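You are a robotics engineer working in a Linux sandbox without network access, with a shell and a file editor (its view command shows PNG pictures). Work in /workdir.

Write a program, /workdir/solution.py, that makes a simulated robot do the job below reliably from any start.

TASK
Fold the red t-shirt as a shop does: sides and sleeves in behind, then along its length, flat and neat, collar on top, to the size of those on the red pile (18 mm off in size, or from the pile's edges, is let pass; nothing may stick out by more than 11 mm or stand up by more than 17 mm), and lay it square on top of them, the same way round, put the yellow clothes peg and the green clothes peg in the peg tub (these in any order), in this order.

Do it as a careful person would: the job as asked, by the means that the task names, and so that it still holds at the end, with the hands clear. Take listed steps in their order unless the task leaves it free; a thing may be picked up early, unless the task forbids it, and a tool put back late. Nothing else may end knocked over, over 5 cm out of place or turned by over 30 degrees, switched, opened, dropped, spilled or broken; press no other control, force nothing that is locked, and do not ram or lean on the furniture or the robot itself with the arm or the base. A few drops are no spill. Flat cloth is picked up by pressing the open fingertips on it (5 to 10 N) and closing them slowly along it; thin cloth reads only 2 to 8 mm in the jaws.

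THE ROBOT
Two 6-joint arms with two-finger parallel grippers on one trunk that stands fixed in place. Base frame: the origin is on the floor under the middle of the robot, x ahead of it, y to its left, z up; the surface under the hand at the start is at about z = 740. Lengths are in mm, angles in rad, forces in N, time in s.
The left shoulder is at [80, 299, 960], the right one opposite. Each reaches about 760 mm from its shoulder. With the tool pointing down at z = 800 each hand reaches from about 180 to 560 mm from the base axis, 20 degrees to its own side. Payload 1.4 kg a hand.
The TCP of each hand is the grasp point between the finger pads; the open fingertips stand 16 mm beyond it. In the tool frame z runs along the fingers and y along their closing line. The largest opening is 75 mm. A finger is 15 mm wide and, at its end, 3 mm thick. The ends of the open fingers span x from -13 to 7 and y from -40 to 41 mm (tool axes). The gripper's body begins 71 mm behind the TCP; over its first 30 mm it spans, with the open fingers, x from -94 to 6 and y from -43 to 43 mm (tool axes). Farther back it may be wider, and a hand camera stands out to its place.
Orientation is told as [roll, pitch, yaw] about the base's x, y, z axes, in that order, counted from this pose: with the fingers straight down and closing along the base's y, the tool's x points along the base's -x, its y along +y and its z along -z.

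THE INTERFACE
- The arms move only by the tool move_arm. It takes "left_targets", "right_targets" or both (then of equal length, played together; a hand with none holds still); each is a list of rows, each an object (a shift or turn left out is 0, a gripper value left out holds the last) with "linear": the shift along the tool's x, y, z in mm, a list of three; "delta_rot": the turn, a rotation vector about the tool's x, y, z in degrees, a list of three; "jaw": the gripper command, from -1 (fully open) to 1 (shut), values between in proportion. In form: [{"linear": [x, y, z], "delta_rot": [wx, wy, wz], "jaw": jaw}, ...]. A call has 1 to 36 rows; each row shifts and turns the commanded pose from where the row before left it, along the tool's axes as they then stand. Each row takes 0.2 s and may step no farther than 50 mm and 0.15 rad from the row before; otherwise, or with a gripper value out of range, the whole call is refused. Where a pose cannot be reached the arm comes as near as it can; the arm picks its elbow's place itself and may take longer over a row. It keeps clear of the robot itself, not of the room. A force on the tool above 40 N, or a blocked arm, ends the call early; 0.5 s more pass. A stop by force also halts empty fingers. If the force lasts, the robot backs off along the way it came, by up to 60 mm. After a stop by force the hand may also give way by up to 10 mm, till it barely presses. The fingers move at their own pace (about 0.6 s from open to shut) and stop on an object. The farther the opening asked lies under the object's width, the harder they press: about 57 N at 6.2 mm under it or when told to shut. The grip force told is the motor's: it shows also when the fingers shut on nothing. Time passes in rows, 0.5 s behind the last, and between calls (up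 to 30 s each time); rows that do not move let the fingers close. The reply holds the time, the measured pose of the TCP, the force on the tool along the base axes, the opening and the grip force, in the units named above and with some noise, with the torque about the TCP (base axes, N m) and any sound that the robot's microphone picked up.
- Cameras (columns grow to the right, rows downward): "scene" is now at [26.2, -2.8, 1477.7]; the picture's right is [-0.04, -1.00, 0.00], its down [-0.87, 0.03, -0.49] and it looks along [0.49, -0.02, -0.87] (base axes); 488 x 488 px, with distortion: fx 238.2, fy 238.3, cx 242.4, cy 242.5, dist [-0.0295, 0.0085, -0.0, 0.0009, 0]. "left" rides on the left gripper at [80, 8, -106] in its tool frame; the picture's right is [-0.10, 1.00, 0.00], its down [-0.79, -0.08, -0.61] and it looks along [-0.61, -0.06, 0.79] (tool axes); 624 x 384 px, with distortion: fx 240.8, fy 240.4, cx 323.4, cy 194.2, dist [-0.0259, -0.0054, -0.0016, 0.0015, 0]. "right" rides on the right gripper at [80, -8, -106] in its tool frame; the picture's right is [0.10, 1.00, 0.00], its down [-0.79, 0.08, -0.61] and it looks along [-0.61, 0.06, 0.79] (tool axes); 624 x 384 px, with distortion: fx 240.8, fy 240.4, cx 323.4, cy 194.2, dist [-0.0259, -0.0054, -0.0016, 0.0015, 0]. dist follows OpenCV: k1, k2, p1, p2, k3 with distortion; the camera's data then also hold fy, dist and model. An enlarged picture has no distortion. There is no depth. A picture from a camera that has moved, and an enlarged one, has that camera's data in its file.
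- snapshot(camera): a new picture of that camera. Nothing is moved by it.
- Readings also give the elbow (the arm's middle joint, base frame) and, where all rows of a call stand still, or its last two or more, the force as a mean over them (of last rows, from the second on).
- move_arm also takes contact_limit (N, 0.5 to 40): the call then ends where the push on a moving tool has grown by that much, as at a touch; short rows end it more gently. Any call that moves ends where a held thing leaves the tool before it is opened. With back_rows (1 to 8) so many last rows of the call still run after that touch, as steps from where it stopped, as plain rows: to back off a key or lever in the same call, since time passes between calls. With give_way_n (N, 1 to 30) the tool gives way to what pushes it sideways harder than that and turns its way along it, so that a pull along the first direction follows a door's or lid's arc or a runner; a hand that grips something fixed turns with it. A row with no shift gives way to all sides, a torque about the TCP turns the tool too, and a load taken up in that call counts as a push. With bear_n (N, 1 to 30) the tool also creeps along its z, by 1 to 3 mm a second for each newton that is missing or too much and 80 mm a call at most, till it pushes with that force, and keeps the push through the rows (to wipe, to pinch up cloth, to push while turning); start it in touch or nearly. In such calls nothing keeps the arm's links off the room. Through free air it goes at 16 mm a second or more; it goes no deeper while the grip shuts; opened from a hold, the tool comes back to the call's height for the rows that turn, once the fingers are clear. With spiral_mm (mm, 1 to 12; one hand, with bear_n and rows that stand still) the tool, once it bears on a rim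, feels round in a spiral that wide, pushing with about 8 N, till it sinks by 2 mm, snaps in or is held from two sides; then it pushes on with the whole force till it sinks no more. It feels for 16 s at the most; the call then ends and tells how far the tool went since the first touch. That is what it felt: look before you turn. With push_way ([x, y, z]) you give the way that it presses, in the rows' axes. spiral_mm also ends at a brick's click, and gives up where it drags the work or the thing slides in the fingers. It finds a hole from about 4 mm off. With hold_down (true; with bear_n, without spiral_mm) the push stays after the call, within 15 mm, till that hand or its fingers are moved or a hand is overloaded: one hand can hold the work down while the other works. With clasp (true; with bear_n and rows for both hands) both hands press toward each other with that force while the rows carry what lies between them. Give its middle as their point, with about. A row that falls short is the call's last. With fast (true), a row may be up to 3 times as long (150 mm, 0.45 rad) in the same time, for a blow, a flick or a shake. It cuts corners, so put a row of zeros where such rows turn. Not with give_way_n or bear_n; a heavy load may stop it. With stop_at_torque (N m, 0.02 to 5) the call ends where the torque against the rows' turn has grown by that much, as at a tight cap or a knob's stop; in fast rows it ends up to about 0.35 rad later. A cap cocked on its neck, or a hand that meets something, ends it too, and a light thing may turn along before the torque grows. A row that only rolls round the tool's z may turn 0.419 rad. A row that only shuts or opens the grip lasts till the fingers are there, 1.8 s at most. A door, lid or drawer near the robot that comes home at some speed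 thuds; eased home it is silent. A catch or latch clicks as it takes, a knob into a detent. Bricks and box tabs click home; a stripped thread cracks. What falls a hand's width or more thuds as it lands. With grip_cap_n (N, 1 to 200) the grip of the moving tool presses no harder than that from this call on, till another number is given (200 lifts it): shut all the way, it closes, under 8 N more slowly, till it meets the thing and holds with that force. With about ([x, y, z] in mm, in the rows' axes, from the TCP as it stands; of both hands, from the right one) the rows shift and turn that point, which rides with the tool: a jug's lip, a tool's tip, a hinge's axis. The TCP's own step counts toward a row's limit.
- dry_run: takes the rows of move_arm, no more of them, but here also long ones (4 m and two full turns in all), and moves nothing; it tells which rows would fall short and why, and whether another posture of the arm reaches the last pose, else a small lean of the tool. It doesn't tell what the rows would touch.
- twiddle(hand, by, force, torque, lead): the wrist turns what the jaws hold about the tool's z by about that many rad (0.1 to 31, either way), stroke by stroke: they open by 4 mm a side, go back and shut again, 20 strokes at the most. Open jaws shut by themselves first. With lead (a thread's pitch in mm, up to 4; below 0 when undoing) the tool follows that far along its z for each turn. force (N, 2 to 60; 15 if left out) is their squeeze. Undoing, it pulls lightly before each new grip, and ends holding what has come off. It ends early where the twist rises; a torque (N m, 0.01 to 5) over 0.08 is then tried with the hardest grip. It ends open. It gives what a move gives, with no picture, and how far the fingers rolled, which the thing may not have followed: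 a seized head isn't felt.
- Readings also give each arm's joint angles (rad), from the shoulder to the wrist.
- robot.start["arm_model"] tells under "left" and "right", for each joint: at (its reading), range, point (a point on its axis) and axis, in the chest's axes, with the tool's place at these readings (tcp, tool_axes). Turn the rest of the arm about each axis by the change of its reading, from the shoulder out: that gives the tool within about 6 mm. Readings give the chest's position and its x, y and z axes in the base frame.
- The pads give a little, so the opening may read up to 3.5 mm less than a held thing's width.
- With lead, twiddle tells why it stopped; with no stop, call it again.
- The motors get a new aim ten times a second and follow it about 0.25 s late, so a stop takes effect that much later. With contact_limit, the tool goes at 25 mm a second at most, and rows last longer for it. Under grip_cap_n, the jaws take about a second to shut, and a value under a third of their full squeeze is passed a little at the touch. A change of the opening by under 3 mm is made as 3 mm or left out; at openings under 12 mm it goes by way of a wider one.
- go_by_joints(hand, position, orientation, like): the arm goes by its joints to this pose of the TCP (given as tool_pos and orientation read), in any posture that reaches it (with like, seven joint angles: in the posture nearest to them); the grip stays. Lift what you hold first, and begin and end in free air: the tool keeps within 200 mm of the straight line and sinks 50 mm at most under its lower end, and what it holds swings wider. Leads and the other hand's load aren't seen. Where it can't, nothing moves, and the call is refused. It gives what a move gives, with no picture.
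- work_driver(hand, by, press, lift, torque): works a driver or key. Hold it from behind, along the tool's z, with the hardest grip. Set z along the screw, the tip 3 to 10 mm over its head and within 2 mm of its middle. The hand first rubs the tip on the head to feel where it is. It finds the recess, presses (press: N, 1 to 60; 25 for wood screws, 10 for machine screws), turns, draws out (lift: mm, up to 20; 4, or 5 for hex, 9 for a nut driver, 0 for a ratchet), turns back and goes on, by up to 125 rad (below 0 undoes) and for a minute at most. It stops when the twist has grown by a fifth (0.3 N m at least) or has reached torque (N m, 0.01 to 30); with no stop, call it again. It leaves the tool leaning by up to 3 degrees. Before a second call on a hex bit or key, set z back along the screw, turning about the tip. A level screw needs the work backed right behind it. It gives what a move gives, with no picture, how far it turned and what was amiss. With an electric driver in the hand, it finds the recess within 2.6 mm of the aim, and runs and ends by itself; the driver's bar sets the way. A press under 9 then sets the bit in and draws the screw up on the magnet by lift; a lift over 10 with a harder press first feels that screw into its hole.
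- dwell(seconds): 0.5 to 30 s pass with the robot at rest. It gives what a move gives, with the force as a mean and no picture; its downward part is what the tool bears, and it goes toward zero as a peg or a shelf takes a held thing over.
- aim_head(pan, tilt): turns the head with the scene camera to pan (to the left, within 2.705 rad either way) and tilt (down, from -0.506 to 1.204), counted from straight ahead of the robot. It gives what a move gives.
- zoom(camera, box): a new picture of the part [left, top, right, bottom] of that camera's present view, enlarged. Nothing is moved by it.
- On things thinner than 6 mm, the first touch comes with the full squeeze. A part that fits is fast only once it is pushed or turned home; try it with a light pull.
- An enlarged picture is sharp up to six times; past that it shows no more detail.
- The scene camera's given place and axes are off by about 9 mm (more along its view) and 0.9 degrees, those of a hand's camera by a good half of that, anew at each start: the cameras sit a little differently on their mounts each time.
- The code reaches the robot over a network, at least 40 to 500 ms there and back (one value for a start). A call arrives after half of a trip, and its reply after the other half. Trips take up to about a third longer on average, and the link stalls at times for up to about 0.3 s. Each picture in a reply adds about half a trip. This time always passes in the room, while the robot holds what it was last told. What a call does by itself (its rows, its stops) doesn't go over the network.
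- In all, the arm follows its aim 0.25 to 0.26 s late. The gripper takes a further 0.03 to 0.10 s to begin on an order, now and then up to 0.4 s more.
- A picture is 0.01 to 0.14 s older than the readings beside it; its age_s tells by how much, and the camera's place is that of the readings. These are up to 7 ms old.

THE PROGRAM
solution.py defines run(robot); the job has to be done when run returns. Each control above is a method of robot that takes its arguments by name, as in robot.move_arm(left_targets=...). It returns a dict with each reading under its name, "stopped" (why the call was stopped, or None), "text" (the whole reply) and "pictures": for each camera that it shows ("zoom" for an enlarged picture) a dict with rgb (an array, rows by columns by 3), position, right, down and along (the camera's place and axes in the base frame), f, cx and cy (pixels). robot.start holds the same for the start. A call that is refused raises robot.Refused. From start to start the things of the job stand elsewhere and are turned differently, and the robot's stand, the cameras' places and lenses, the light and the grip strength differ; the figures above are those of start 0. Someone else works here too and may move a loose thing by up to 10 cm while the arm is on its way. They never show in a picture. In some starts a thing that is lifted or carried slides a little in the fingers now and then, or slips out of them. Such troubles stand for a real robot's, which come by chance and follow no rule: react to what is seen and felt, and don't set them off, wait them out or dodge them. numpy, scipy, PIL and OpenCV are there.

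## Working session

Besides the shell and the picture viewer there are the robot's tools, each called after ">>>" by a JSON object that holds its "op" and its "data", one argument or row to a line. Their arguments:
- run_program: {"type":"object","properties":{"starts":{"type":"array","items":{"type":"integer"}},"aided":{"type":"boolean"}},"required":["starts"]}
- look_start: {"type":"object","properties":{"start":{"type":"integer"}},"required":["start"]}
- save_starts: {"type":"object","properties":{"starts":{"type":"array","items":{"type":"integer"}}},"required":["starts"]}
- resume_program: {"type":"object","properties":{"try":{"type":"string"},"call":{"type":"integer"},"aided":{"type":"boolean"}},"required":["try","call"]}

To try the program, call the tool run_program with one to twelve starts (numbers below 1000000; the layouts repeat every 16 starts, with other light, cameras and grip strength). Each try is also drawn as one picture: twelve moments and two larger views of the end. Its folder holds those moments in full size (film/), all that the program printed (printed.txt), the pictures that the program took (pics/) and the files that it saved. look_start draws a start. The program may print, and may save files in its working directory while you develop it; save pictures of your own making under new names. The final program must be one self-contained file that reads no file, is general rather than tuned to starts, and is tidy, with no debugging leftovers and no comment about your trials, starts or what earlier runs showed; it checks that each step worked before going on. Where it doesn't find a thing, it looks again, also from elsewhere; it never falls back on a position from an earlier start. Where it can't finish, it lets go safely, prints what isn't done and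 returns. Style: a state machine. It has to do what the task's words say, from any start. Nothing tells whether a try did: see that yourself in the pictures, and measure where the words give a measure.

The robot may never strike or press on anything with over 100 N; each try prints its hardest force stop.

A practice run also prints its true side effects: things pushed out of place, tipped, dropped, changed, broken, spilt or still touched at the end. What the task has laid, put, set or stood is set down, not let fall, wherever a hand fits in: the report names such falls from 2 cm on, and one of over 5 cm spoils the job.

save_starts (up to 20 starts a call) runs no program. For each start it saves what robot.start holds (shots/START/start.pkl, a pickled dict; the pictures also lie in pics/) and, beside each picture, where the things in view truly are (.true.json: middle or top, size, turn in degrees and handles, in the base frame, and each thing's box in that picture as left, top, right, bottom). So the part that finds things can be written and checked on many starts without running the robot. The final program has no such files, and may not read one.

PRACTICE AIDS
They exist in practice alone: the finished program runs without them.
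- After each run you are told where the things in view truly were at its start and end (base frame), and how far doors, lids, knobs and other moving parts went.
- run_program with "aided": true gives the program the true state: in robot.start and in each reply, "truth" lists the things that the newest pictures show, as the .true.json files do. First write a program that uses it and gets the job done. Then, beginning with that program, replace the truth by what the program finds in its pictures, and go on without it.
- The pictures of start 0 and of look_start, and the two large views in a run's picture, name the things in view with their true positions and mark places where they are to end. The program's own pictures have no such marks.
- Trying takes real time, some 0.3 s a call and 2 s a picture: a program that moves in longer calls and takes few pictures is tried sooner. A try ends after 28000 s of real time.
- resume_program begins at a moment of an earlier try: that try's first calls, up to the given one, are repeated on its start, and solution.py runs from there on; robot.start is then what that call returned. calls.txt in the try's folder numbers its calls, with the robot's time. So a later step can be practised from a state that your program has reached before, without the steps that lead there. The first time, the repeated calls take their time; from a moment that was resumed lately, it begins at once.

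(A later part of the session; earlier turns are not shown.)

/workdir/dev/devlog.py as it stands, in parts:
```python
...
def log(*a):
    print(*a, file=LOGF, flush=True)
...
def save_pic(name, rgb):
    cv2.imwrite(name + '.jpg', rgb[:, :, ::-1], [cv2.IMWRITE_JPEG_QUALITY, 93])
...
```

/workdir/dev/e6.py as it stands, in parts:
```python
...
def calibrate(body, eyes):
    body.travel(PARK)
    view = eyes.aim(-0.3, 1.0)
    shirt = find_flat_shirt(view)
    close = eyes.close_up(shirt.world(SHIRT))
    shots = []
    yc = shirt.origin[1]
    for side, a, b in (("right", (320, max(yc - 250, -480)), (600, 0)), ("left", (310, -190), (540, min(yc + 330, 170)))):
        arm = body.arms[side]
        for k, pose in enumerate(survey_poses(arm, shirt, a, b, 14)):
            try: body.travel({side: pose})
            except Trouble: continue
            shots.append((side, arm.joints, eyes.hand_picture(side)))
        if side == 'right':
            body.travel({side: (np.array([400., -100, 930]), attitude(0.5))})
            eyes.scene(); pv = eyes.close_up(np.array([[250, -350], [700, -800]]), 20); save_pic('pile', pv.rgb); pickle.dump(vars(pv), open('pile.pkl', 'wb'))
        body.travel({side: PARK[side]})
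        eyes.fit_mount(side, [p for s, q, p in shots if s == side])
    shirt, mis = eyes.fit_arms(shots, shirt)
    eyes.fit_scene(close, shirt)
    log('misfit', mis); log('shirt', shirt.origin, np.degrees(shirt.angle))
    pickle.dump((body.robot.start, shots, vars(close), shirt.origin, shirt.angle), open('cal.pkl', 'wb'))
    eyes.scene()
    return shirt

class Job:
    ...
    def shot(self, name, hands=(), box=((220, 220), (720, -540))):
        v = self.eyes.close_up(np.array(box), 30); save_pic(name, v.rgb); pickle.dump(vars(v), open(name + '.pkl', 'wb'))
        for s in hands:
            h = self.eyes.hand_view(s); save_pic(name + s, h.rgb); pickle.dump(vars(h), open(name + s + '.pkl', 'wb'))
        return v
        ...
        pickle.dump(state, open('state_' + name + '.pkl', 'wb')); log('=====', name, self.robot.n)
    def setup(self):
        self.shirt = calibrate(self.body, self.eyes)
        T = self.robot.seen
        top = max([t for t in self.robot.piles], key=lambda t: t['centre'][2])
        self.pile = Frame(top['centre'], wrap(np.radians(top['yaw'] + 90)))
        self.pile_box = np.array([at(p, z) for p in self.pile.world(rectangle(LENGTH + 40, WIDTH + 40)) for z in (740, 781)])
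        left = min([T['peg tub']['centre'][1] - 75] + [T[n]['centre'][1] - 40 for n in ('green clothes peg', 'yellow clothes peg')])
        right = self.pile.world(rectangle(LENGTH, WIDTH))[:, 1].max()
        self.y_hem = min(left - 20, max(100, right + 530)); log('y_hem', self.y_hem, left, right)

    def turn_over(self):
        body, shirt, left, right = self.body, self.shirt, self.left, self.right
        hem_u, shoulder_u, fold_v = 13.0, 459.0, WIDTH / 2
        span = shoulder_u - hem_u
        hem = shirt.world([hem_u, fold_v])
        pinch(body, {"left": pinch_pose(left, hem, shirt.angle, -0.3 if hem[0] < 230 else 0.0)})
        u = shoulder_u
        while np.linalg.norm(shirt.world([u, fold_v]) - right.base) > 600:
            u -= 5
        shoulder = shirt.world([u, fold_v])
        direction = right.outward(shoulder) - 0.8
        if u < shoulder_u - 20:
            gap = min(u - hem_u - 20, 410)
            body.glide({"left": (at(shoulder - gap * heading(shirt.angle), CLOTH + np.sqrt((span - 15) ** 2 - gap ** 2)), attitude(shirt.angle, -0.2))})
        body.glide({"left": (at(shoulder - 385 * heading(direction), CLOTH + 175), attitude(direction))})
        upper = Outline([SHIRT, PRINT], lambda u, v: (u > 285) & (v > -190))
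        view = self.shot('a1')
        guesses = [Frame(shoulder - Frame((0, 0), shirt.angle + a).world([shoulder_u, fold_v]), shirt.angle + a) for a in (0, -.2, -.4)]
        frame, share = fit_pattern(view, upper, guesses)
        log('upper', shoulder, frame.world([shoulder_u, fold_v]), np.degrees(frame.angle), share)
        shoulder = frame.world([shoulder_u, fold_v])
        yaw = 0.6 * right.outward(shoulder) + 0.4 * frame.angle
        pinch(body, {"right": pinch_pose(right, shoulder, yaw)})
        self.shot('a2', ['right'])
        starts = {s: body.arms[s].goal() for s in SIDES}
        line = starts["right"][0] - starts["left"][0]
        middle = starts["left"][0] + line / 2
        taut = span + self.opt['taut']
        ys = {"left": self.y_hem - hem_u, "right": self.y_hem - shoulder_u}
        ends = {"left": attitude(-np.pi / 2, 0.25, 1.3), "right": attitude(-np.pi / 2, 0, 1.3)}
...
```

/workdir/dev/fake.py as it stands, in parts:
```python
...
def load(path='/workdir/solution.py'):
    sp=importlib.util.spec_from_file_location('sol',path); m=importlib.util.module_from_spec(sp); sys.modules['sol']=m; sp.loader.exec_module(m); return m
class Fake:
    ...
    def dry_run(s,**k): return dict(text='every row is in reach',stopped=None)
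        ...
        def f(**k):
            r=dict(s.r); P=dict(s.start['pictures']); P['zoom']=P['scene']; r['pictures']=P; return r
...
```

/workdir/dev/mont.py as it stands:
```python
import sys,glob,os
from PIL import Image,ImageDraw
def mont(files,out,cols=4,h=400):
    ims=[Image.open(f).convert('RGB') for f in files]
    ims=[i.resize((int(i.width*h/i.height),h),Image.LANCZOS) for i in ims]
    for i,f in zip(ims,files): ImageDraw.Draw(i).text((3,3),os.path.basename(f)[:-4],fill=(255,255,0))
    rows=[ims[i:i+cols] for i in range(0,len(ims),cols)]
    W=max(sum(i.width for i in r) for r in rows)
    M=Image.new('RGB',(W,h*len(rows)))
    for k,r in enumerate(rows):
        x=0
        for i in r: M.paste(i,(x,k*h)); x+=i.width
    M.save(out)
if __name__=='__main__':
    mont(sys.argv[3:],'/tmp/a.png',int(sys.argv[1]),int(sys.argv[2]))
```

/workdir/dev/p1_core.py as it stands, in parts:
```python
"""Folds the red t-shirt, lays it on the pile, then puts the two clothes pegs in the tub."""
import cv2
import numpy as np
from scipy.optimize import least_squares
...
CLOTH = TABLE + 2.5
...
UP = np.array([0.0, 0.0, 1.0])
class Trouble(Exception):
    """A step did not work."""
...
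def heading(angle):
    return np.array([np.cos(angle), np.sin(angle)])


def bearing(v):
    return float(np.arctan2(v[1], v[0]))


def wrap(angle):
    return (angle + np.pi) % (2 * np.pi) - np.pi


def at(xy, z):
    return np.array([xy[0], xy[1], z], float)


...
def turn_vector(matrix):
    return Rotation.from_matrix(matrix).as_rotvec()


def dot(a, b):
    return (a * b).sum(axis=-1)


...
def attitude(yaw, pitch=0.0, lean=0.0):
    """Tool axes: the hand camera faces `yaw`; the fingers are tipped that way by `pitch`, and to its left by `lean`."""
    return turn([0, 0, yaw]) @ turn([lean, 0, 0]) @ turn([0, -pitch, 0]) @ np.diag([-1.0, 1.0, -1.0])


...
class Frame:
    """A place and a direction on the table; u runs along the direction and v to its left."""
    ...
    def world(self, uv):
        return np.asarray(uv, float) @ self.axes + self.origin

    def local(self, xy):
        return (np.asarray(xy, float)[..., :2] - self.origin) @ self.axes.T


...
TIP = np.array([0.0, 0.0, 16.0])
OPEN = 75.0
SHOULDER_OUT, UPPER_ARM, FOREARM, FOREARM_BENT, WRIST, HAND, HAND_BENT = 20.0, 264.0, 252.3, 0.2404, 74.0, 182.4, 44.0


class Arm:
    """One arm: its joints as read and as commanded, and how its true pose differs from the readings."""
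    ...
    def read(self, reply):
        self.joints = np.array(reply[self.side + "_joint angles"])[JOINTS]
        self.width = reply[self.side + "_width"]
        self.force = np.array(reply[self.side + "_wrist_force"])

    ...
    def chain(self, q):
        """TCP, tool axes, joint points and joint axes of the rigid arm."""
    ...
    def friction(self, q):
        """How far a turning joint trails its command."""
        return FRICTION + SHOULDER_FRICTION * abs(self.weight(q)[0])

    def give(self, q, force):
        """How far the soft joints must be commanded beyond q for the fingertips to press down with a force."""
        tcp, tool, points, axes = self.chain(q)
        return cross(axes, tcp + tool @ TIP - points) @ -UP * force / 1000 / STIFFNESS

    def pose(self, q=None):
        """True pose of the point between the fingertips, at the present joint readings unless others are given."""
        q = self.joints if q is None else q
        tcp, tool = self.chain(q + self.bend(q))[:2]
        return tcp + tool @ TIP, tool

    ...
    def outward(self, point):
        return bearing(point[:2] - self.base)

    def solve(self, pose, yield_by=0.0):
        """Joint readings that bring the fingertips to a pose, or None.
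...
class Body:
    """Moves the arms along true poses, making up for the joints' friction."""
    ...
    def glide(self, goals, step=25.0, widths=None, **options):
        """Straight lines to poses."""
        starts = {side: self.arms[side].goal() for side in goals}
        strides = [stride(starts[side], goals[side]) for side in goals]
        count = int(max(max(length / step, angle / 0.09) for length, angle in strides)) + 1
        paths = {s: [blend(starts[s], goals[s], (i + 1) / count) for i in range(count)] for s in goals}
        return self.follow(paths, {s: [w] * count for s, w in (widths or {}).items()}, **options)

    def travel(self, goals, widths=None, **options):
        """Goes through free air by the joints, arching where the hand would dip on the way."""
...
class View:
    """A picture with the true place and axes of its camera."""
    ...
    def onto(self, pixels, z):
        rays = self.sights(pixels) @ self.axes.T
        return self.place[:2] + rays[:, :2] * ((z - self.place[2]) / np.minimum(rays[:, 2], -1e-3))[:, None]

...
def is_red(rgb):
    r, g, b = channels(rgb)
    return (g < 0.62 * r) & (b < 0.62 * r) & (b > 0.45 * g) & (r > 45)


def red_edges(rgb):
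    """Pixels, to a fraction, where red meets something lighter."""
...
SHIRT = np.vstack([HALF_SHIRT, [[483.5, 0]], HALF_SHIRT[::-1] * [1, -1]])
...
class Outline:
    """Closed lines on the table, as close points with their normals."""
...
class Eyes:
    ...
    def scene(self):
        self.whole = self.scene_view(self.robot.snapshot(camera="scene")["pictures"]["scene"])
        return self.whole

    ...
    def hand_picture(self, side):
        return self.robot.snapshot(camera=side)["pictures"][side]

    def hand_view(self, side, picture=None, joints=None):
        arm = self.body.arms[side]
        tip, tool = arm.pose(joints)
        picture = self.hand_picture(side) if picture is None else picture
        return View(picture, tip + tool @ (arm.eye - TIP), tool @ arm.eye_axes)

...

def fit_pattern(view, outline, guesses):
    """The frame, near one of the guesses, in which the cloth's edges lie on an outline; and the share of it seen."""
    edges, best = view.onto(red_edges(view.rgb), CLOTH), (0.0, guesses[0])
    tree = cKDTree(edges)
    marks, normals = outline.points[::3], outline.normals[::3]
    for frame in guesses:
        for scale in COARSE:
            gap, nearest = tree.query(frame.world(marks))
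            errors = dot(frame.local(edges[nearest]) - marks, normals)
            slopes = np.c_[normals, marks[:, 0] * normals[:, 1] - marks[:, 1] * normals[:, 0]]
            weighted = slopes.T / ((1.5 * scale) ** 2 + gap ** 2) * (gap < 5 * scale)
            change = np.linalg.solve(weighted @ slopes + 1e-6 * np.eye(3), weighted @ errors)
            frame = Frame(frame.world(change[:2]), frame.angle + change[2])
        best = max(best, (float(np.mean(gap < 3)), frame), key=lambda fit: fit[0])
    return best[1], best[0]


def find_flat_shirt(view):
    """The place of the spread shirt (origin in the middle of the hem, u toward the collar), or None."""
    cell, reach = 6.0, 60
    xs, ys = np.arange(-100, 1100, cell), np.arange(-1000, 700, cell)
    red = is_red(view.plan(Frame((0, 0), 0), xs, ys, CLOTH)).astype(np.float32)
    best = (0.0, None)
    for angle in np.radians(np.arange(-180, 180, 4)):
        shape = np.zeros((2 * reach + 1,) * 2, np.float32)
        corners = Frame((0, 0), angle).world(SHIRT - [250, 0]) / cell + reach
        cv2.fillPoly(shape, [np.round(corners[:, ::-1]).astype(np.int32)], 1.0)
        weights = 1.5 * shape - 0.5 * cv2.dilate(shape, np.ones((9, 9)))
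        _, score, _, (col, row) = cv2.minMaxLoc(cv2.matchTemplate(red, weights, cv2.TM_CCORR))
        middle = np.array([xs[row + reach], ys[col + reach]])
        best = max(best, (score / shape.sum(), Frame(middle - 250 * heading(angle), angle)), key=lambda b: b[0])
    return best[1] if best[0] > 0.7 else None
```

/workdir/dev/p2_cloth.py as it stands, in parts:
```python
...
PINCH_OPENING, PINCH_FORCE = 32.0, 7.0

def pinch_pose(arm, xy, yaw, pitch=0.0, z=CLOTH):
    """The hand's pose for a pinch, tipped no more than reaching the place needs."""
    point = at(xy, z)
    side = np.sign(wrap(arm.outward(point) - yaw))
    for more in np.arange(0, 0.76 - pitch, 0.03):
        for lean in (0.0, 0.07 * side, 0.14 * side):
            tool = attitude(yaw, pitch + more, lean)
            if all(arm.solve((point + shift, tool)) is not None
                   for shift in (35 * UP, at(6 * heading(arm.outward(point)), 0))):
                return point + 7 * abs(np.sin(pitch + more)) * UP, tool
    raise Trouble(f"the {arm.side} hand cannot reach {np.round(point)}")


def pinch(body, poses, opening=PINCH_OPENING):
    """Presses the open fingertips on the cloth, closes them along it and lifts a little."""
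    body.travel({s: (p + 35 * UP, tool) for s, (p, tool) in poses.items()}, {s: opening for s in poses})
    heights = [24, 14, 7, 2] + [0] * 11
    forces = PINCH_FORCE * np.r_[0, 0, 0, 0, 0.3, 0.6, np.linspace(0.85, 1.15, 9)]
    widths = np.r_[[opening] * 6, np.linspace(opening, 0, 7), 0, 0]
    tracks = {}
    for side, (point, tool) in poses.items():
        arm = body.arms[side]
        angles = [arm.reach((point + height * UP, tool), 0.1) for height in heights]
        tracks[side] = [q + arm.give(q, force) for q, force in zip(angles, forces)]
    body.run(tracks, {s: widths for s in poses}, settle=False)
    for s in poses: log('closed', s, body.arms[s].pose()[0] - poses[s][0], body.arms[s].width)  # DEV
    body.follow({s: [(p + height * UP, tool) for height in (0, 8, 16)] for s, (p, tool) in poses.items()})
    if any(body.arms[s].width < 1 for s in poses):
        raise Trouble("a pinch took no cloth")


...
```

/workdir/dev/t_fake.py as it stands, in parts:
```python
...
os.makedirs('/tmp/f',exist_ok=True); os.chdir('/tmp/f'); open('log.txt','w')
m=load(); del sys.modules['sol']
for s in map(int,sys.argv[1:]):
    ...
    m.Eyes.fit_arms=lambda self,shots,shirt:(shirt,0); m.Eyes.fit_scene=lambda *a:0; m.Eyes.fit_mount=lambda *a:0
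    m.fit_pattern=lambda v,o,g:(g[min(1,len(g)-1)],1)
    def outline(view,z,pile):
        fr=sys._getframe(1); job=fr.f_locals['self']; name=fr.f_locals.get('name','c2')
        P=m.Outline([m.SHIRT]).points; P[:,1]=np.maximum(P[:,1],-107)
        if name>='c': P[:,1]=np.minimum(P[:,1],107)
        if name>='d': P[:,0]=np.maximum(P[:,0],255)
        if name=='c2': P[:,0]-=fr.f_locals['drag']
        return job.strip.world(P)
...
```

```bash
cd /workdir; python dev/mont.py 2 600 runs/016_start0/a1.jpg runs/016_start9/a1.jpg runs/016_start0/pile.jpg runs/016_start4/pile.jpg; tail -12 runs/016_start0/log.txt | cut -c1-250
```

```text
closed left [-3.   0.2  2.3] 2.9
  #104 t=105.3 move_arm 5  l:w2.9 F[0.4, 1.1, -0.1]  
  #106 t=108.4 move_arm 12  l:w2.9 F[-0.9, 0.0, 0.1]  
  #108 t=110.7 move_arm 8  l:w2.7 F[0.7, -1.0, 0.7]  
  #109 t=110.7 zoom  {'camera': 'scene', 'box': [117, 166, 318, 367]}   
upper [587.2 -20.2] [564.7  -3.3] -11.540816428879461 0.3133047210300429
  #111 t=116.4 move_arm 24  r:w32.0 F[1.6, 2.1, -0.1]  
  #113 t=120.5 move_arm 17  r:w1.0 F[1.1, -0.2, 9.2]  
closed right [-2.4 -4.6 -1.5] 1.0
  #115 t=122.7 move_arm 6  r:w0.0 F[-1.3, -0.9, 0.5] stopped in row 6 (right hand): the held thing left the tool; the commanded pose is now the measured one stopped in row 6 (right hand): the held thing left the tool; the commanded pose is now the me
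trouble stopped in row 6 (right hand): the held thing left the tool; the commanded pose is now the measured one
  #116 t=122.7 snapshot  {'camera': 'scene'}   
```

View /tmp/a.png

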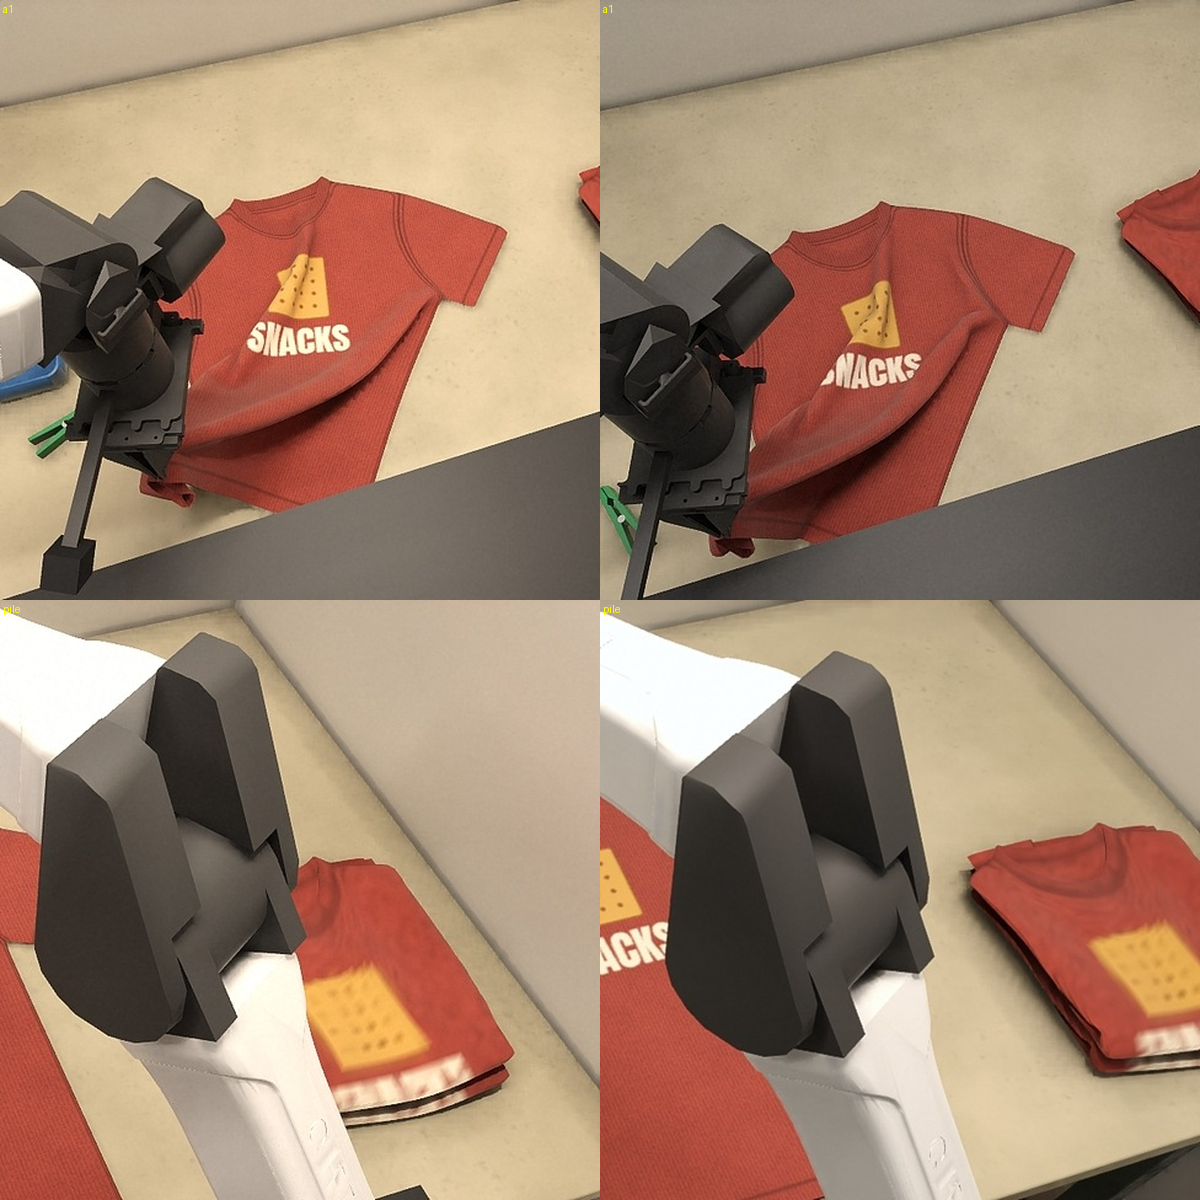

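```bash
cd /workdir; tail -5 runs/016_start15/log.txt | cut -c1-200; tail -4 runs/016_start15/calls.txt | cut -c1-1500; cat > /tmp/t.py <<'E'
import sys,pickle; sys.path.insert(0,'dev')
exec(open('dev/p1_core.py').read()); exec(open('dev/p2_cloth.py').read())
np.set_printoptions(precision=2,suppress=True,linewidth=200)
for s in (0,9,1,3,4,6,10,15):
    S=pickle.load(open(f'runs/016_start{s}/state_turn_over.pkl','rb'))
    L=Arm.__new__(Arm); vars(L).update(S['arms']['left']); sh=Frame(S['job']['shirt']['origin'],S['job']['shirt']['angle'])
    hem=sh.world([13,107.5]); p,R=pinch_pose(L,hem,sh.angle,-0.3 if hem[0]<230 else 0.)
    q=L.solve((p+35*UP,R)); t,T=L.chain(q)[:2]
    print(s,p,'z axis',R[:,2],'| cmd tip',t+T@TIP,T[:,2],'cam',t+T@[80,8,-106],'off',np.degrees(L.offset))
E
python /tmp/t.py
```

```text
===== turn_over 98
  #100 t=108.0 move_arm 10  l:w31.5 F[0.2, -0.9, -0.5]  
  #101 t=108.0 dry_run 16    left hand would fall short: row 5, 6, 7 (row 5: the arm would meet the robot's body; short by 4.0 mm and 0.017 rad; no clear posture reaches the last pose from here; it do
trouble left hand would fall short: row 5, 6, 7 (row 5: the arm would meet the robot's body; short by 4.0 mm and 0.017 rad; no clear posture reaches the last pose from here; it does with the tool turn
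  #102 t=108.0 snapshot  {'camera': 'scene'}   
99 105.3 s dry_run
100 108.0 s move_arm
101 108.2 s dry_run
102 108.3 s snapshot
0 [216.44  -5.63 744.57] z axis [-0.3   0.01 -0.96] | cmd tip [215.86  12.87 783.74] [-0.36  0.04 -0.93] cam [184.55  15.53 926.43] off [ 2.4  -1.51 -0.38 -3.88  0.92  1.16]
9 [198.51   9.79 744.57] z axis [-0.29 -0.02 -0.96] | cmd tip [195.15  -3.7  778.09] [-0.29 -0.07 -0.95] cam [154.43  11.25 917.61] off [-1.1  -0.9  -0.32  2.69  1.93  1.27]
1 [192.37 -81.06 744.57] z axis [-0.3  -0.01 -0.96] | cmd tip [191.56 -94.48 780.83] [-0.27 -0.06 -0.96] cam [147.62 -78.58 919.27] off [-0.87 -0.09 -1.36  3.67  0.49 -0.12]
3 [ 255.23 -140.32  742.5 ] z axis [ 0.  0. -1.] | cmd tip [ 247.34 -135.54  778.85] [-0.04  0.   -1.  ] cam [ 173.11 -124.55  904.21] off [ 0.14 -0.42 -0.69 -0.88  2.18  2.75]
4 [ 238.85 -191.93  742.5 ] z axis [-0.   -0.14 -0.99] | cmd tip [ 248.65 -184.13  776.31] [-0.02 -0.13 -0.99] cam [ 170.81 -158.02  897.17] off [ 1.44 -1.91  0.03 -1.48  0.41  1.43]
6 [ 190.32 -141.78  744.57] z axis [-0.3   0.   -0.96] | cmd tip [ 193.87 -146.87  779.34] [-0.28 -0.03 -0.96] cam [ 151.9  -134.06  918.7 ] off [ 0.11 -0.82 -0.71  1.74  0.09  0.63]
10 [ 208.04 -137.39  744.57] z axis [-0.3  -0.01 -0.96] | cmd tip [ 195.53 -144.33  781.05] [-0.28 -0.   -0.96] cam [ 153.35 -138.75  920.82] off [-1.84 -0.26 -0.81  0.64 -0.41 -2.49]
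15 [258.08  11.11 742.5 ] z axis [ 0.  0. -1.] | cmd tip [266.47   6.31 775.86] [ 0.02 -0.02 -1.  ] cam [183.82  19.62 895.61] off [ 0.38 -0.88 -0.32  1.92 -0.18  0.88]
```

```bash
cd /workdir; cat > dev/e5.py <<'E'
def probe(body, paths):
    rows = {}
    for s, poses in paths.items():
        before = body.arms[s].command; rows[s + '_targets'] = []
        for p, R in poses:
            after = (p - R @ TIP, R)
            rows[s + '_targets'].append({"linear": (before[1].T @ (after[0] - before[0])).tolist(), "delta_rot": np.degrees(turn_vector(before[1].T @ after[1])).tolist()})
            before = after
    t = body.robot.dry_run(**rows)['text']
    if 'fall short' not in t: return 'X'
    return 'b' if "robot's body" in t else 'a' if 'other arm' in t else '?'
def P(x, y, z, *a): return np.array([x, y, z], float), attitude(*a)
def search(f, good, bad):
    if f(bad) == 'X': return bad, 'free'
    why = f(good)
    if why != 'X': return good, 'never' + why
    for _ in range(7):
        m = (good + bad) / 2; r = f(m)
        if r == 'X': good = m
        else: bad = m; why = r
    return good, why
def run(robot):
    body = Body(robot)
    body.travel({"left": P(330, 100, 900, -0.3), "right": P(330, -450, 930, -0.3)})
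    for yaw, pitch, lean in [(0, 0, 0), (0, -.3, 0), (0, -.5, 0), (0, .3, 0), (0, .6, 0), (-.4, 0, 0), (-.8, 0, 0), (-.8, .45, 0), (-1.2, .45, 0), (-1.57, 0, 0), (-1.57, 0, .45)]:
        for z in (700, 720, 740):
            x, why = search(lambda x: probe(body, {'left': [P(360, 20, z, yaw, pitch, lean), P(x, 20, z, yaw, pitch, lean)]}), 350., 170.)
            p, R = P(x, 20, z, yaw, pitch, lean)
            log(yaw, pitch, lean, z, round(x), why, 'cam', p + R @ [80, 8, -122])
E
cat dev/p1_core.py dev/devlog.py dev/e5.py > solution.py; python dev/t_fake.py 0
```

```text
0 
```

>>> {"op": "run_program", "data": {
  "starts": [0],
  "aided": true
}}

```text
start 0: the program ran to its end; ended at 28 s after 254 calls; force stops 0; side effects: none; picture: runs/017_start0/film.png
truly, at the start (base frame, mm): red t-shirt middle [457.0, -104.0, 742.0], its own corners (two of the hem, then the upper outer ends) [[197.0, 78.0, 742.0], [197.0, -286.0, 743.0], [584.0, -378.0, 742.0], [584.0, 170.0, 742.0]], the middle of its top edge [681.0, -104.0, 742.0], 100% lying open; yellow clothes peg middle [304.0, 363.0, 748.0], turned 162.0 degrees; tub top [435.0, 290.0, 744.0], turned -90.0 degrees; green clothes peg middle [339.0, 225.0, 748.0], turned -67.0 degrees; peg tub middle [435.0, 290.0, 760.0], turned -90.0 degrees
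truly, at the end (base frame, mm): red t-shirt middle [457.0, -104.0, 742.0], its own corners (two of the hem, then the upper outer ends) [[197.0, 78.0, 742.0], [197.0, -286.0, 743.0], [584.0, -378.0, 742.0], [584.0, 170.0, 742.0]], the middle of its top edge [681.0, -104.0, 742.0], 100% lying open; yellow clothes peg middle [304.0, 363.0, 748.0], turned 162.0 degrees; tub top [435.0, 290.0, 744.0], turned -90.0 degrees; green clothes peg middle [339.0, 225.0, 748.0], turned -67.0 degrees; folded red t-shirt middle [363.0, -525.0, 771.0], turned -91.0 degrees; folded red t-shirt middle [360.0, -534.0, 750.0], turned -93.0 degrees; peg tub middle [435.0, 290.0, 760.0], turned -90.0 degrees
```

```bash
cd /workdir; cat runs/017_start0/log.txt
```

```text
0 0 0 700 263 b cam [182.8  28.  822. ]
0 0 0 720 263 b cam [182.8  28.  842. ]
0 0 0 740 170 free cam [ 90.  28. 862.]
0 -0.3 0 700 218 b cam [177.4  28.  840.2]
0 -0.3 0 720 170 free cam [129.6  28.  860.2]
0 -0.3 0 740 170 free cam [129.6  28.  880.2]
0 -0.5 0 700 350 never? cam [338.3  28.  845.4]
0 -0.5 0 720 350 never? cam [338.3  28.  865.4]
0 -0.5 0 740 350 never? cam [338.3  28.  885.4]
0 0.3 0 700 301 b cam [188.3  28.  792.9]
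0 0.3 0 720 301 b cam [188.3  28.  812.9]
0 0.3 0 740 302 b cam [189.7  28.  832.9]
0 0.6 0 700 277 b cam [142.   28.  755.5]
0 0.6 0 720 319 b cam [184.1  28.  775.5]
0 0.6 0 740 326 b cam [191.2  28.  795.5]
-0.4 0 0 700 256 b cam [185.2  58.5 822. ]
-0.4 0 0 720 256 b cam [185.2  58.5 842. ]
-0.4 0 0 740 192 b cam [121.9  58.5 862. ]
-0.8 0 0 700 233 b cam [183.3  83.  822. ]
-0.8 0 0 720 233 b cam [183.3  83.  842. ]
-0.8 0 0 740 212 b cam [162.2  83.  862. ]
-0.8 0.45 0 700 263 b cam [181.4 115.3 775.1]
-0.8 0.45 0 720 267 b cam [185.6 115.3 795.1]
-0.8 0.45 0 740 267 b cam [185.6 115.3 815.1]
-1.2 0.45 0 700 221 b cam [182.7 139.5 775.1]
-1.2 0.45 0 720 230 b cam [192.6 139.5 795.1]
-1.2 0.45 0 740 235 b cam [196.8 139.5 815.1]
-1.57 0 0 700 205 b cam [213.1 100.  822. ]
-1.57 0 0 720 225 b cam [232.8 100.  842. ]
-1.57 0 0 740 225 b cam [232.8 100.  862. ]
-1.57 0 0.45 700 270 b cam [223.9 100.  813.3]
-1.57 0 0.45 720 261 b cam [215.5 100.  833.3]
-1.57 0 0.45 740 250 b cam [204.2 100.  853.3]
```

```bash
cd /workdir
python - <<'E'
s=open('dev/p2_cloth.py').read()
a=s.index('def pinch_pose'); b=s.index('def pinch(body')
s=s[:a]+'''def pinch_pose(arm, xy, yaw, pitch=0.0, z=CLOTH):
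    """The hand's pose for a pinch, as near to a wanted attitude as the arm's reach and the base plate allow."""
    changes = np.array(list(product(np.arange(-0.6, 0.61, 0.1), np.arange(-1.2, 1.2, 0.05), np.arange(-0.2, 0.21, 0.05))))
    changes = changes[(changes[:, 1] + pitch > -0.56) & (changes[:, 1] + pitch < 0.73)]
    for change in changes[np.argsort(np.sum((changes / [0.3, 0.35, 0.1]) ** 2, axis=1))]:
        angles = change + [yaw, pitch, 0]
        point, tool = at(xy, z + 7 * abs(np.sin(angles[1]))), attitude(*angles)
        q = arm.solve((point + 35 * UP, tool))
        q = q if q is None else arm.solve((point + at(6 * heading(arm.outward(point)), 0), tool))
        if q is not None:
            push = arm.give(q, 1.15 * PINCH_FORCE)
            if arm.clears_plate(q + push + arm.friction(q) * np.clip(push / 0.003, -1, 1)):
                log('pinch pose', arm.side, point, np.degrees(angles))  # DEV
                return point, tool
    raise Trouble(f"the {arm.side} hand cannot reach {np.round(xy)}")


'''+s[b:]
open('dev/p2_cloth.py','w').write(s)

s=open('dev/p1_core.py').read()
s=s.replace("import cv2\n","from itertools import product\n\nimport cv2\n",1)
s=s.replace('''    def pose(self, q=None):''','''    def clears_plate(self, q):
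        """Whether the hand's camera and body, commanded to q, stay off the robot's base plate."""
        tcp, tool = self.chain(q)[:2]
        gaps = (tcp + HAND_PARTS[:, :3] @ tool.T)[:, [0, 2]] - PLATE
        return bool((gaps.max(axis=1) > HAND_PARTS[:, 3]).all())

    def pose(self, q=None):''')
s=s.replace('''OPEN = 75.0
''','''OPEN = 75.0
PLATE = np.array([165.0, 838.0])
HAND_PARTS = np.array([[80, 0, -106, 27], [6, 62, -75, 8], [6, -62, -75, 8], [-94, 62, -75, 8], [-94, -62, -75, 8]])
''')
a=s.index('def fit_pattern'); b=s.index('def find_flat_shirt')
s=s[:a]+'''def fit_pattern(view, outline, guess, reach=80, turns=0.6):
    """The frame, near a guess, in which the cloth's edges lie on a part of its outline; and the share of that seen."""
    cell, centre = 3.0, outline.points.mean(axis=0)
    half = int(np.linalg.norm(outline.points - centre, axis=1).max() / cell) + 6
    span = np.arange(-half - int(reach / cell), half + int(reach / cell) + 1) * cell
    plan = view.plan(Frame(guess.world(centre), 0), span, span, CLOTH)
    red = is_red(plan)
    signs = (red * 1.0 - (~red & (plan[..., 0] > 90))).astype(np.float32)
    best = (-np.inf, guess)
    for angle in guess.angle + np.arange(-turns, turns + 0.01, 0.04):
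        weights = np.zeros((2 * half + 1,) * 2, np.float32)
        for gap in (-12, -8, -4, 4, 8, 12):
            cells = np.round(Frame((0, 0), angle).world(outline.points - centre + gap * outline.normals) / cell)
            weights[tuple(cells.astype(int).T + half)] = np.sign(gap)
        _, score, _, (col, row) = cv2.minMaxLoc(cv2.matchTemplate(signs, weights, cv2.TM_CCORR))
        middle = guess.world(centre) + span[[row + half, col + half]]
        best = max(best, (score / np.abs(weights).sum(), Frame(middle - Frame((0, 0), angle).world(centre), angle)),
                   key=lambda fit: fit[0])
    frame, edges = best[1], view.onto(red_edges(view.rgb), CLOTH)
    if len(edges) < 30:
        return frame, 0.0
    tree, marks, normals = cKDTree(edges), outline.points[::3], outline.normals[::3]
    for scale in (4, 3, 3, 2, 2, 2):
        gap, nearest = tree.query(frame.world(marks))
        errors = dot(frame.local(edges[nearest]) - marks, normals)
        slopes = np.c_[normals, marks[:, 0] * normals[:, 1] - marks[:, 1] * normals[:, 0]]
        weighted = slopes.T / ((1.5 * scale) ** 2 + gap ** 2) * (gap < 5 * scale)
        change = np.linalg.solve(weighted @ slopes + 1e-6 * np.eye(3), weighted @ errors)
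        frame = Frame(frame.world(change[:2]), frame.angle + change[2])
    return frame, float(np.mean(gap < 5))


'''+s[b:]
open('dev/p1_core.py','w').write(s)

s=open('dev/e6.py').read()
a=s.index('        body.glide({"left": (at(shoulder - 385'); b=s.index("        shoulder = frame.world([shoulder_u, fold_v])\n        yaw")
s=s[:a]+'''        body.glide({"left": (at(shoulder - 415 * heading(direction), CLOTH + 90), attitude(direction, 0.1))})
        upper = Outline([SHIRT], lambda u, v: (u > 400) & (v > -100))
        v0 = self.shot('a1')
        body.travel({"right": (at(shoulder - 130 * heading(right.outward(shoulder) - 0.3), CLOTH + 130), attitude(right.outward(shoulder) - 0.3, 0.1))})
        view = self.eyes.hand_view('right'); save_pic('a1right', view.rgb); pickle.dump(vars(view), open('a1right.pkl', 'wb'))
        guess = Frame(shoulder - Frame((0, 0), shirt.angle - 0.25).world([shoulder_u, fold_v]), shirt.angle - 0.25)
        fits = [fit_pattern(v, upper, guess) for v in (view, v0)]
        for frame, share in fits: log('upper', shoulder, frame.world([shoulder_u, fold_v]), np.degrees(frame.angle), share)
        frame = fits[0][0] if fits[0][1] > 0.7 * fits[1][1] else fits[1][0]
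'''+s[b:]
s=s.replace("shirt.angle, -0.3 if hem[0] < 230 else 0.0)","shirt.angle)")
s=s.replace('''            body.travel({side: (np.array([400., -100, 930]), attitude(0.5))})
            eyes.scene(); pv''','''            body.travel({side: (np.array([330., -330, 1000]), attitude(-0.9))})
            save_pic('pileright', eyes.hand_picture(side)['rgb'])
            body.travel({side: (np.array([450., -50, 830]), attitude(0.5, 0.3))})
            eyes.scene(); pv''')
open('dev/e6.py','w').write(s)
s=open('dev/t_fake.py').read()
s=s.replace("m.fit_pattern=lambda v,o,g:(g[min(1,len(g)-1)],1)","m.fit_pattern=lambda v,o,g:(g,1)")
open('dev/t_fake.py','w').write(s)
E
cat dev/p1_core.py dev/p2_cloth.py dev/devlog.py dev/e6.py > solution.py; python dev/t_fake.py 0 1 3 4 6 9 10 15; grep "pinch pose" /tmp/f/log.txt | head -60
cat > /tmp/t.py <<'E'
import sys,pickle; sys.path.insert(0,'dev')
exec(open('dev/p1_core.py').read()); exec(open('dev/p2_cloth.py').read())
np.set_printoptions(precision=1,suppress=True,linewidth=200)
upper = Outline([SHIRT], lambda u, v: (u > 400) & (v > -100))
for f,S in (('016_start0',(587,-20)),('016_start9',(553,35)),('014_start4',(605,-167))):
    v=View.__new__(View); vars(v).update(pickle.load(open(f'runs/{f}/a1.pkl','rb')))
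    g=Frame(np.array(S)-Frame((0,0),-.25).world([459,107]),-.25)
    fr,sh=fit_pattern(v,upper,g); print(fr.world([459,107]),np.degrees(fr.angle),sh,fr.world([483,0]))
E
python /tmp/t.py
```

```text
0 t 200.09999999999997
1 t 194.09999999999994
3 t 204.49999999999994
4 t 197.09999999999997
6 t 200.99999999999991
9 t 202.29999999999998
10 t 191.59999999999994
15 t 208.49999999999994
pinch pose left [210.    3.5 745.5] [ -0.  -25.8  -0. ]
pinch pose right [576.    3.5 745.9] [12.6 28.6 -0. ]
pinch pose left [556.5  99.9 744.2] [-21.9  14.3  -0. ]
pinch pose right [ 646.1 -261.9  745.5] [ 3.7 25.8 -0. ]
pinch pose left [300.5  99.6 746.5] [-45.8  25.8  -0. ]
pinch pose right [474.5  99.6 746.5] [45.8 25.8 -0. ]
pinch pose right [387.5 -47.7 744.5] [-0.  0. -0.]
pinch pose left [200.1 -80.8 746.2] [  0.8 -31.5  -0. ]
pinch pose right [616.  -75.2 745.9] [ 7.8 28.6 -0. ]
pinch pose left [556.5  53.3 744.6] [-26.4  17.2  -0. ]
pinch pose right [ 646.1 -308.6  745.5] [-0.8 25.8 -0. ]
pinch pose right [387.5  58.  743.5] [11.7  0.  -0. ]
pinch pose right [ 387.5 -198.7  744.5] [-0.  0. -0.]
pinch pose left [ 247.  -137.5  743.9] [ -0.  -11.5  -0. ]
pinch pose right [ 633.  -137.5  745.9] [ 3.8 28.6 -0. ]
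pinch pose left [556.5 -31.7 745.9] [-33.8  28.6  -0. ]
pinch pose right [ 646.1 -393.6  745.5] [-9.1 25.8 -0. ]
pinch pose left [300.5 -32.  746.5] [-63.   25.8  -0. ]
pinch pose right [474.5 -32.  746.5] [63.  25.8 -0. ]
pinch pose right [387.5 -40.7 744.5] [-0.  0. -0.]
pinch pose left [ 247.  -187.5  744.2] [ 17.2 -14.3  -5.7]
pinch pose right [ 648.  -187.5  745.9] [ 0.8 28.6 -0. ]
pinch pose left [556.5 -20.7 745.5] [-32.9  25.8  -0. ]
pinch pose right [ 646.1 -382.6  745.5] [-8.  25.8 -0. ]
pinch pose right [387.5 -16.  743.5] [-0.  0. -0.]
pinch pose right [ 387.5 -285.7  744.5] [-0.  0. -0.]
pinch pose left [ 197.  -137.5  746.2] [ 11.5 -31.5   2.9]
pinch pose right [ 633.  -137.5  745.9] [ 3.8 28.6 -0. ]
pinch pose left [556.5  -0.7 745.2] [-31.2  22.9  -0. ]
pinch pose right [ 646.1 -362.6  745.5] [-6.1 25.8 -0. ]
pinch pose left [300.5  -1.  746.5] [-45.8  25.8  -0. ]
pinch pose right [474.5  -1.  746.5] [45.8 25.8 -0. ]
pinch pose right [387.5 -50.7 744.5] [-0.  0. -0.]
pinch pose left [202.7   7.5 745.9] [  2.5 -28.6  -0. ]
pinch pose right [563.4  23.5 745.9] [14.9 28.6 -0. ]
pinch pose left [556.5 169.3 743.5] [-14.8   8.6  -0. ]
pinch pose right [ 646.1 -192.6  745.9] [10.4 28.6 -0. ]
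pinch pose left [300.5 169.  746.5] [-63.   25.8  -0. ]
pinch pose right [474.5 169.  747.5] [63.  34.4 -0. ]
pinch pose right [387.5 -47.7 744.5] [-0.  0. -0.]
pinch pose left [ 197.  -137.5  746.2] [ 11.5 -31.5   2.9]
pinch pose right [ 633.  -137.5  745.9] [ 3.8 28.6 -0. ]
pinch pose left [556.5   0.3 745.2] [-31.1  22.9  -0. ]
pinch pose right [ 646.1 -361.6  745.5] [-6.  25.8 -0. ]
pinch pose right [387.5   5.  743.5] [ 2.6  0.  -0. ]
pinch pose right [ 387.5 -244.7  744.5] [-0.  0. -0.]
pinch pose left [270.4  17.8 742.8] [-1.  -2.9 -0. ]
pinch pose right [571.3  12.5 745.9] [12.7 28.6 -0. ]
pinch pose left [556.5 140.  743.9] [-17.9  11.5  -0. ]
pinch pose right [ 646.1 -221.8  745.5] [ 7.6 25.8 -0. ]
pinch pose left [300.5 139.7 746.5] [-51.6  25.8  -0. ]
pinch pose right [474.5 139.7 746.9] [51.6 28.6 -0. ]
pinch pose right [387.5 -55.7 744.5] [-0.  0. -0.]
[564.9 -87.1] -24.71500330596418 0.43820224719101125 [ 542.  -194.3]
[537.9 -29. ] -12.422796595392862 0.5393258426966292 [ 538.4 -138.6]
[ 618.3 -177.6] -28.031428550224835 1.0 [ 589.2 -283.4]
```

```bash
cd /workdir; python - <<'E'
s=open('dev/e6.py').read()
s=s.replace('''        frame = fits[0][0] if fits[0][1] > 0.7 * fits[1][1] else fits[1][0]
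''','''        frame = fits[0][0] if fits[0][1] > 0.7 * fits[1][1] else fits[1][0]
        t = self.robot.seen['red t-shirt']; a, b = self.gauge(t['neck']), self.gauge(t['own_corners'][3])
        ang = bearing(b - a) - bearing([387 - 483.5, 274]); tf = Frame(a - Frame((0, 0), ang).world([483.5, 0]), ang)
        log('truth', tf.world([shoulder_u, fold_v]), np.degrees(ang))
        if np.linalg.norm(tf.world([shoulder_u, fold_v]) - frame.world([shoulder_u, fold_v])) > 25 and not FAKE: frame = tf; log('USING TRUTH')
''')
s=s.replace('''        T = self.robot.seen
''','''        T = self.robot.seen
        t = T['red t-shirt']; hem = np.array(t['own_corners'])[:2, :2].mean(0); self.true0 = Frame(hem, bearing(np.array(t['neck'][:2]) - hem))
''')
s=s.replace("self.pile = Frame(top['centre'], wrap(np.radians(top['yaw'] + 90)))","self.pile = Frame(self.gauge(top['centre']), wrap(np.radians(top['yaw'] + 90)) + self.shirt.angle - self.true0.angle)")
s=s.replace("    def setup(self):","    def gauge(self, p): return self.shirt.world(self.true0.local(np.array(p)))\n    def setup(self):")
s="FAKE = False\n"+s
open('dev/e6.py','w').write(s)
s=open('dev/t_fake.py').read()
s=s.replace("m=load();","m=load(); m.FAKE=True;")
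open('dev/t_fake.py','w').write(s)
E
cat dev/p1_core.py dev/p2_cloth.py dev/devlog.py dev/e6.py > solution.py; python dev/t_fake.py 0 6
```

```text
0 t 200.09999999999997
6 t 200.99999999999991
```

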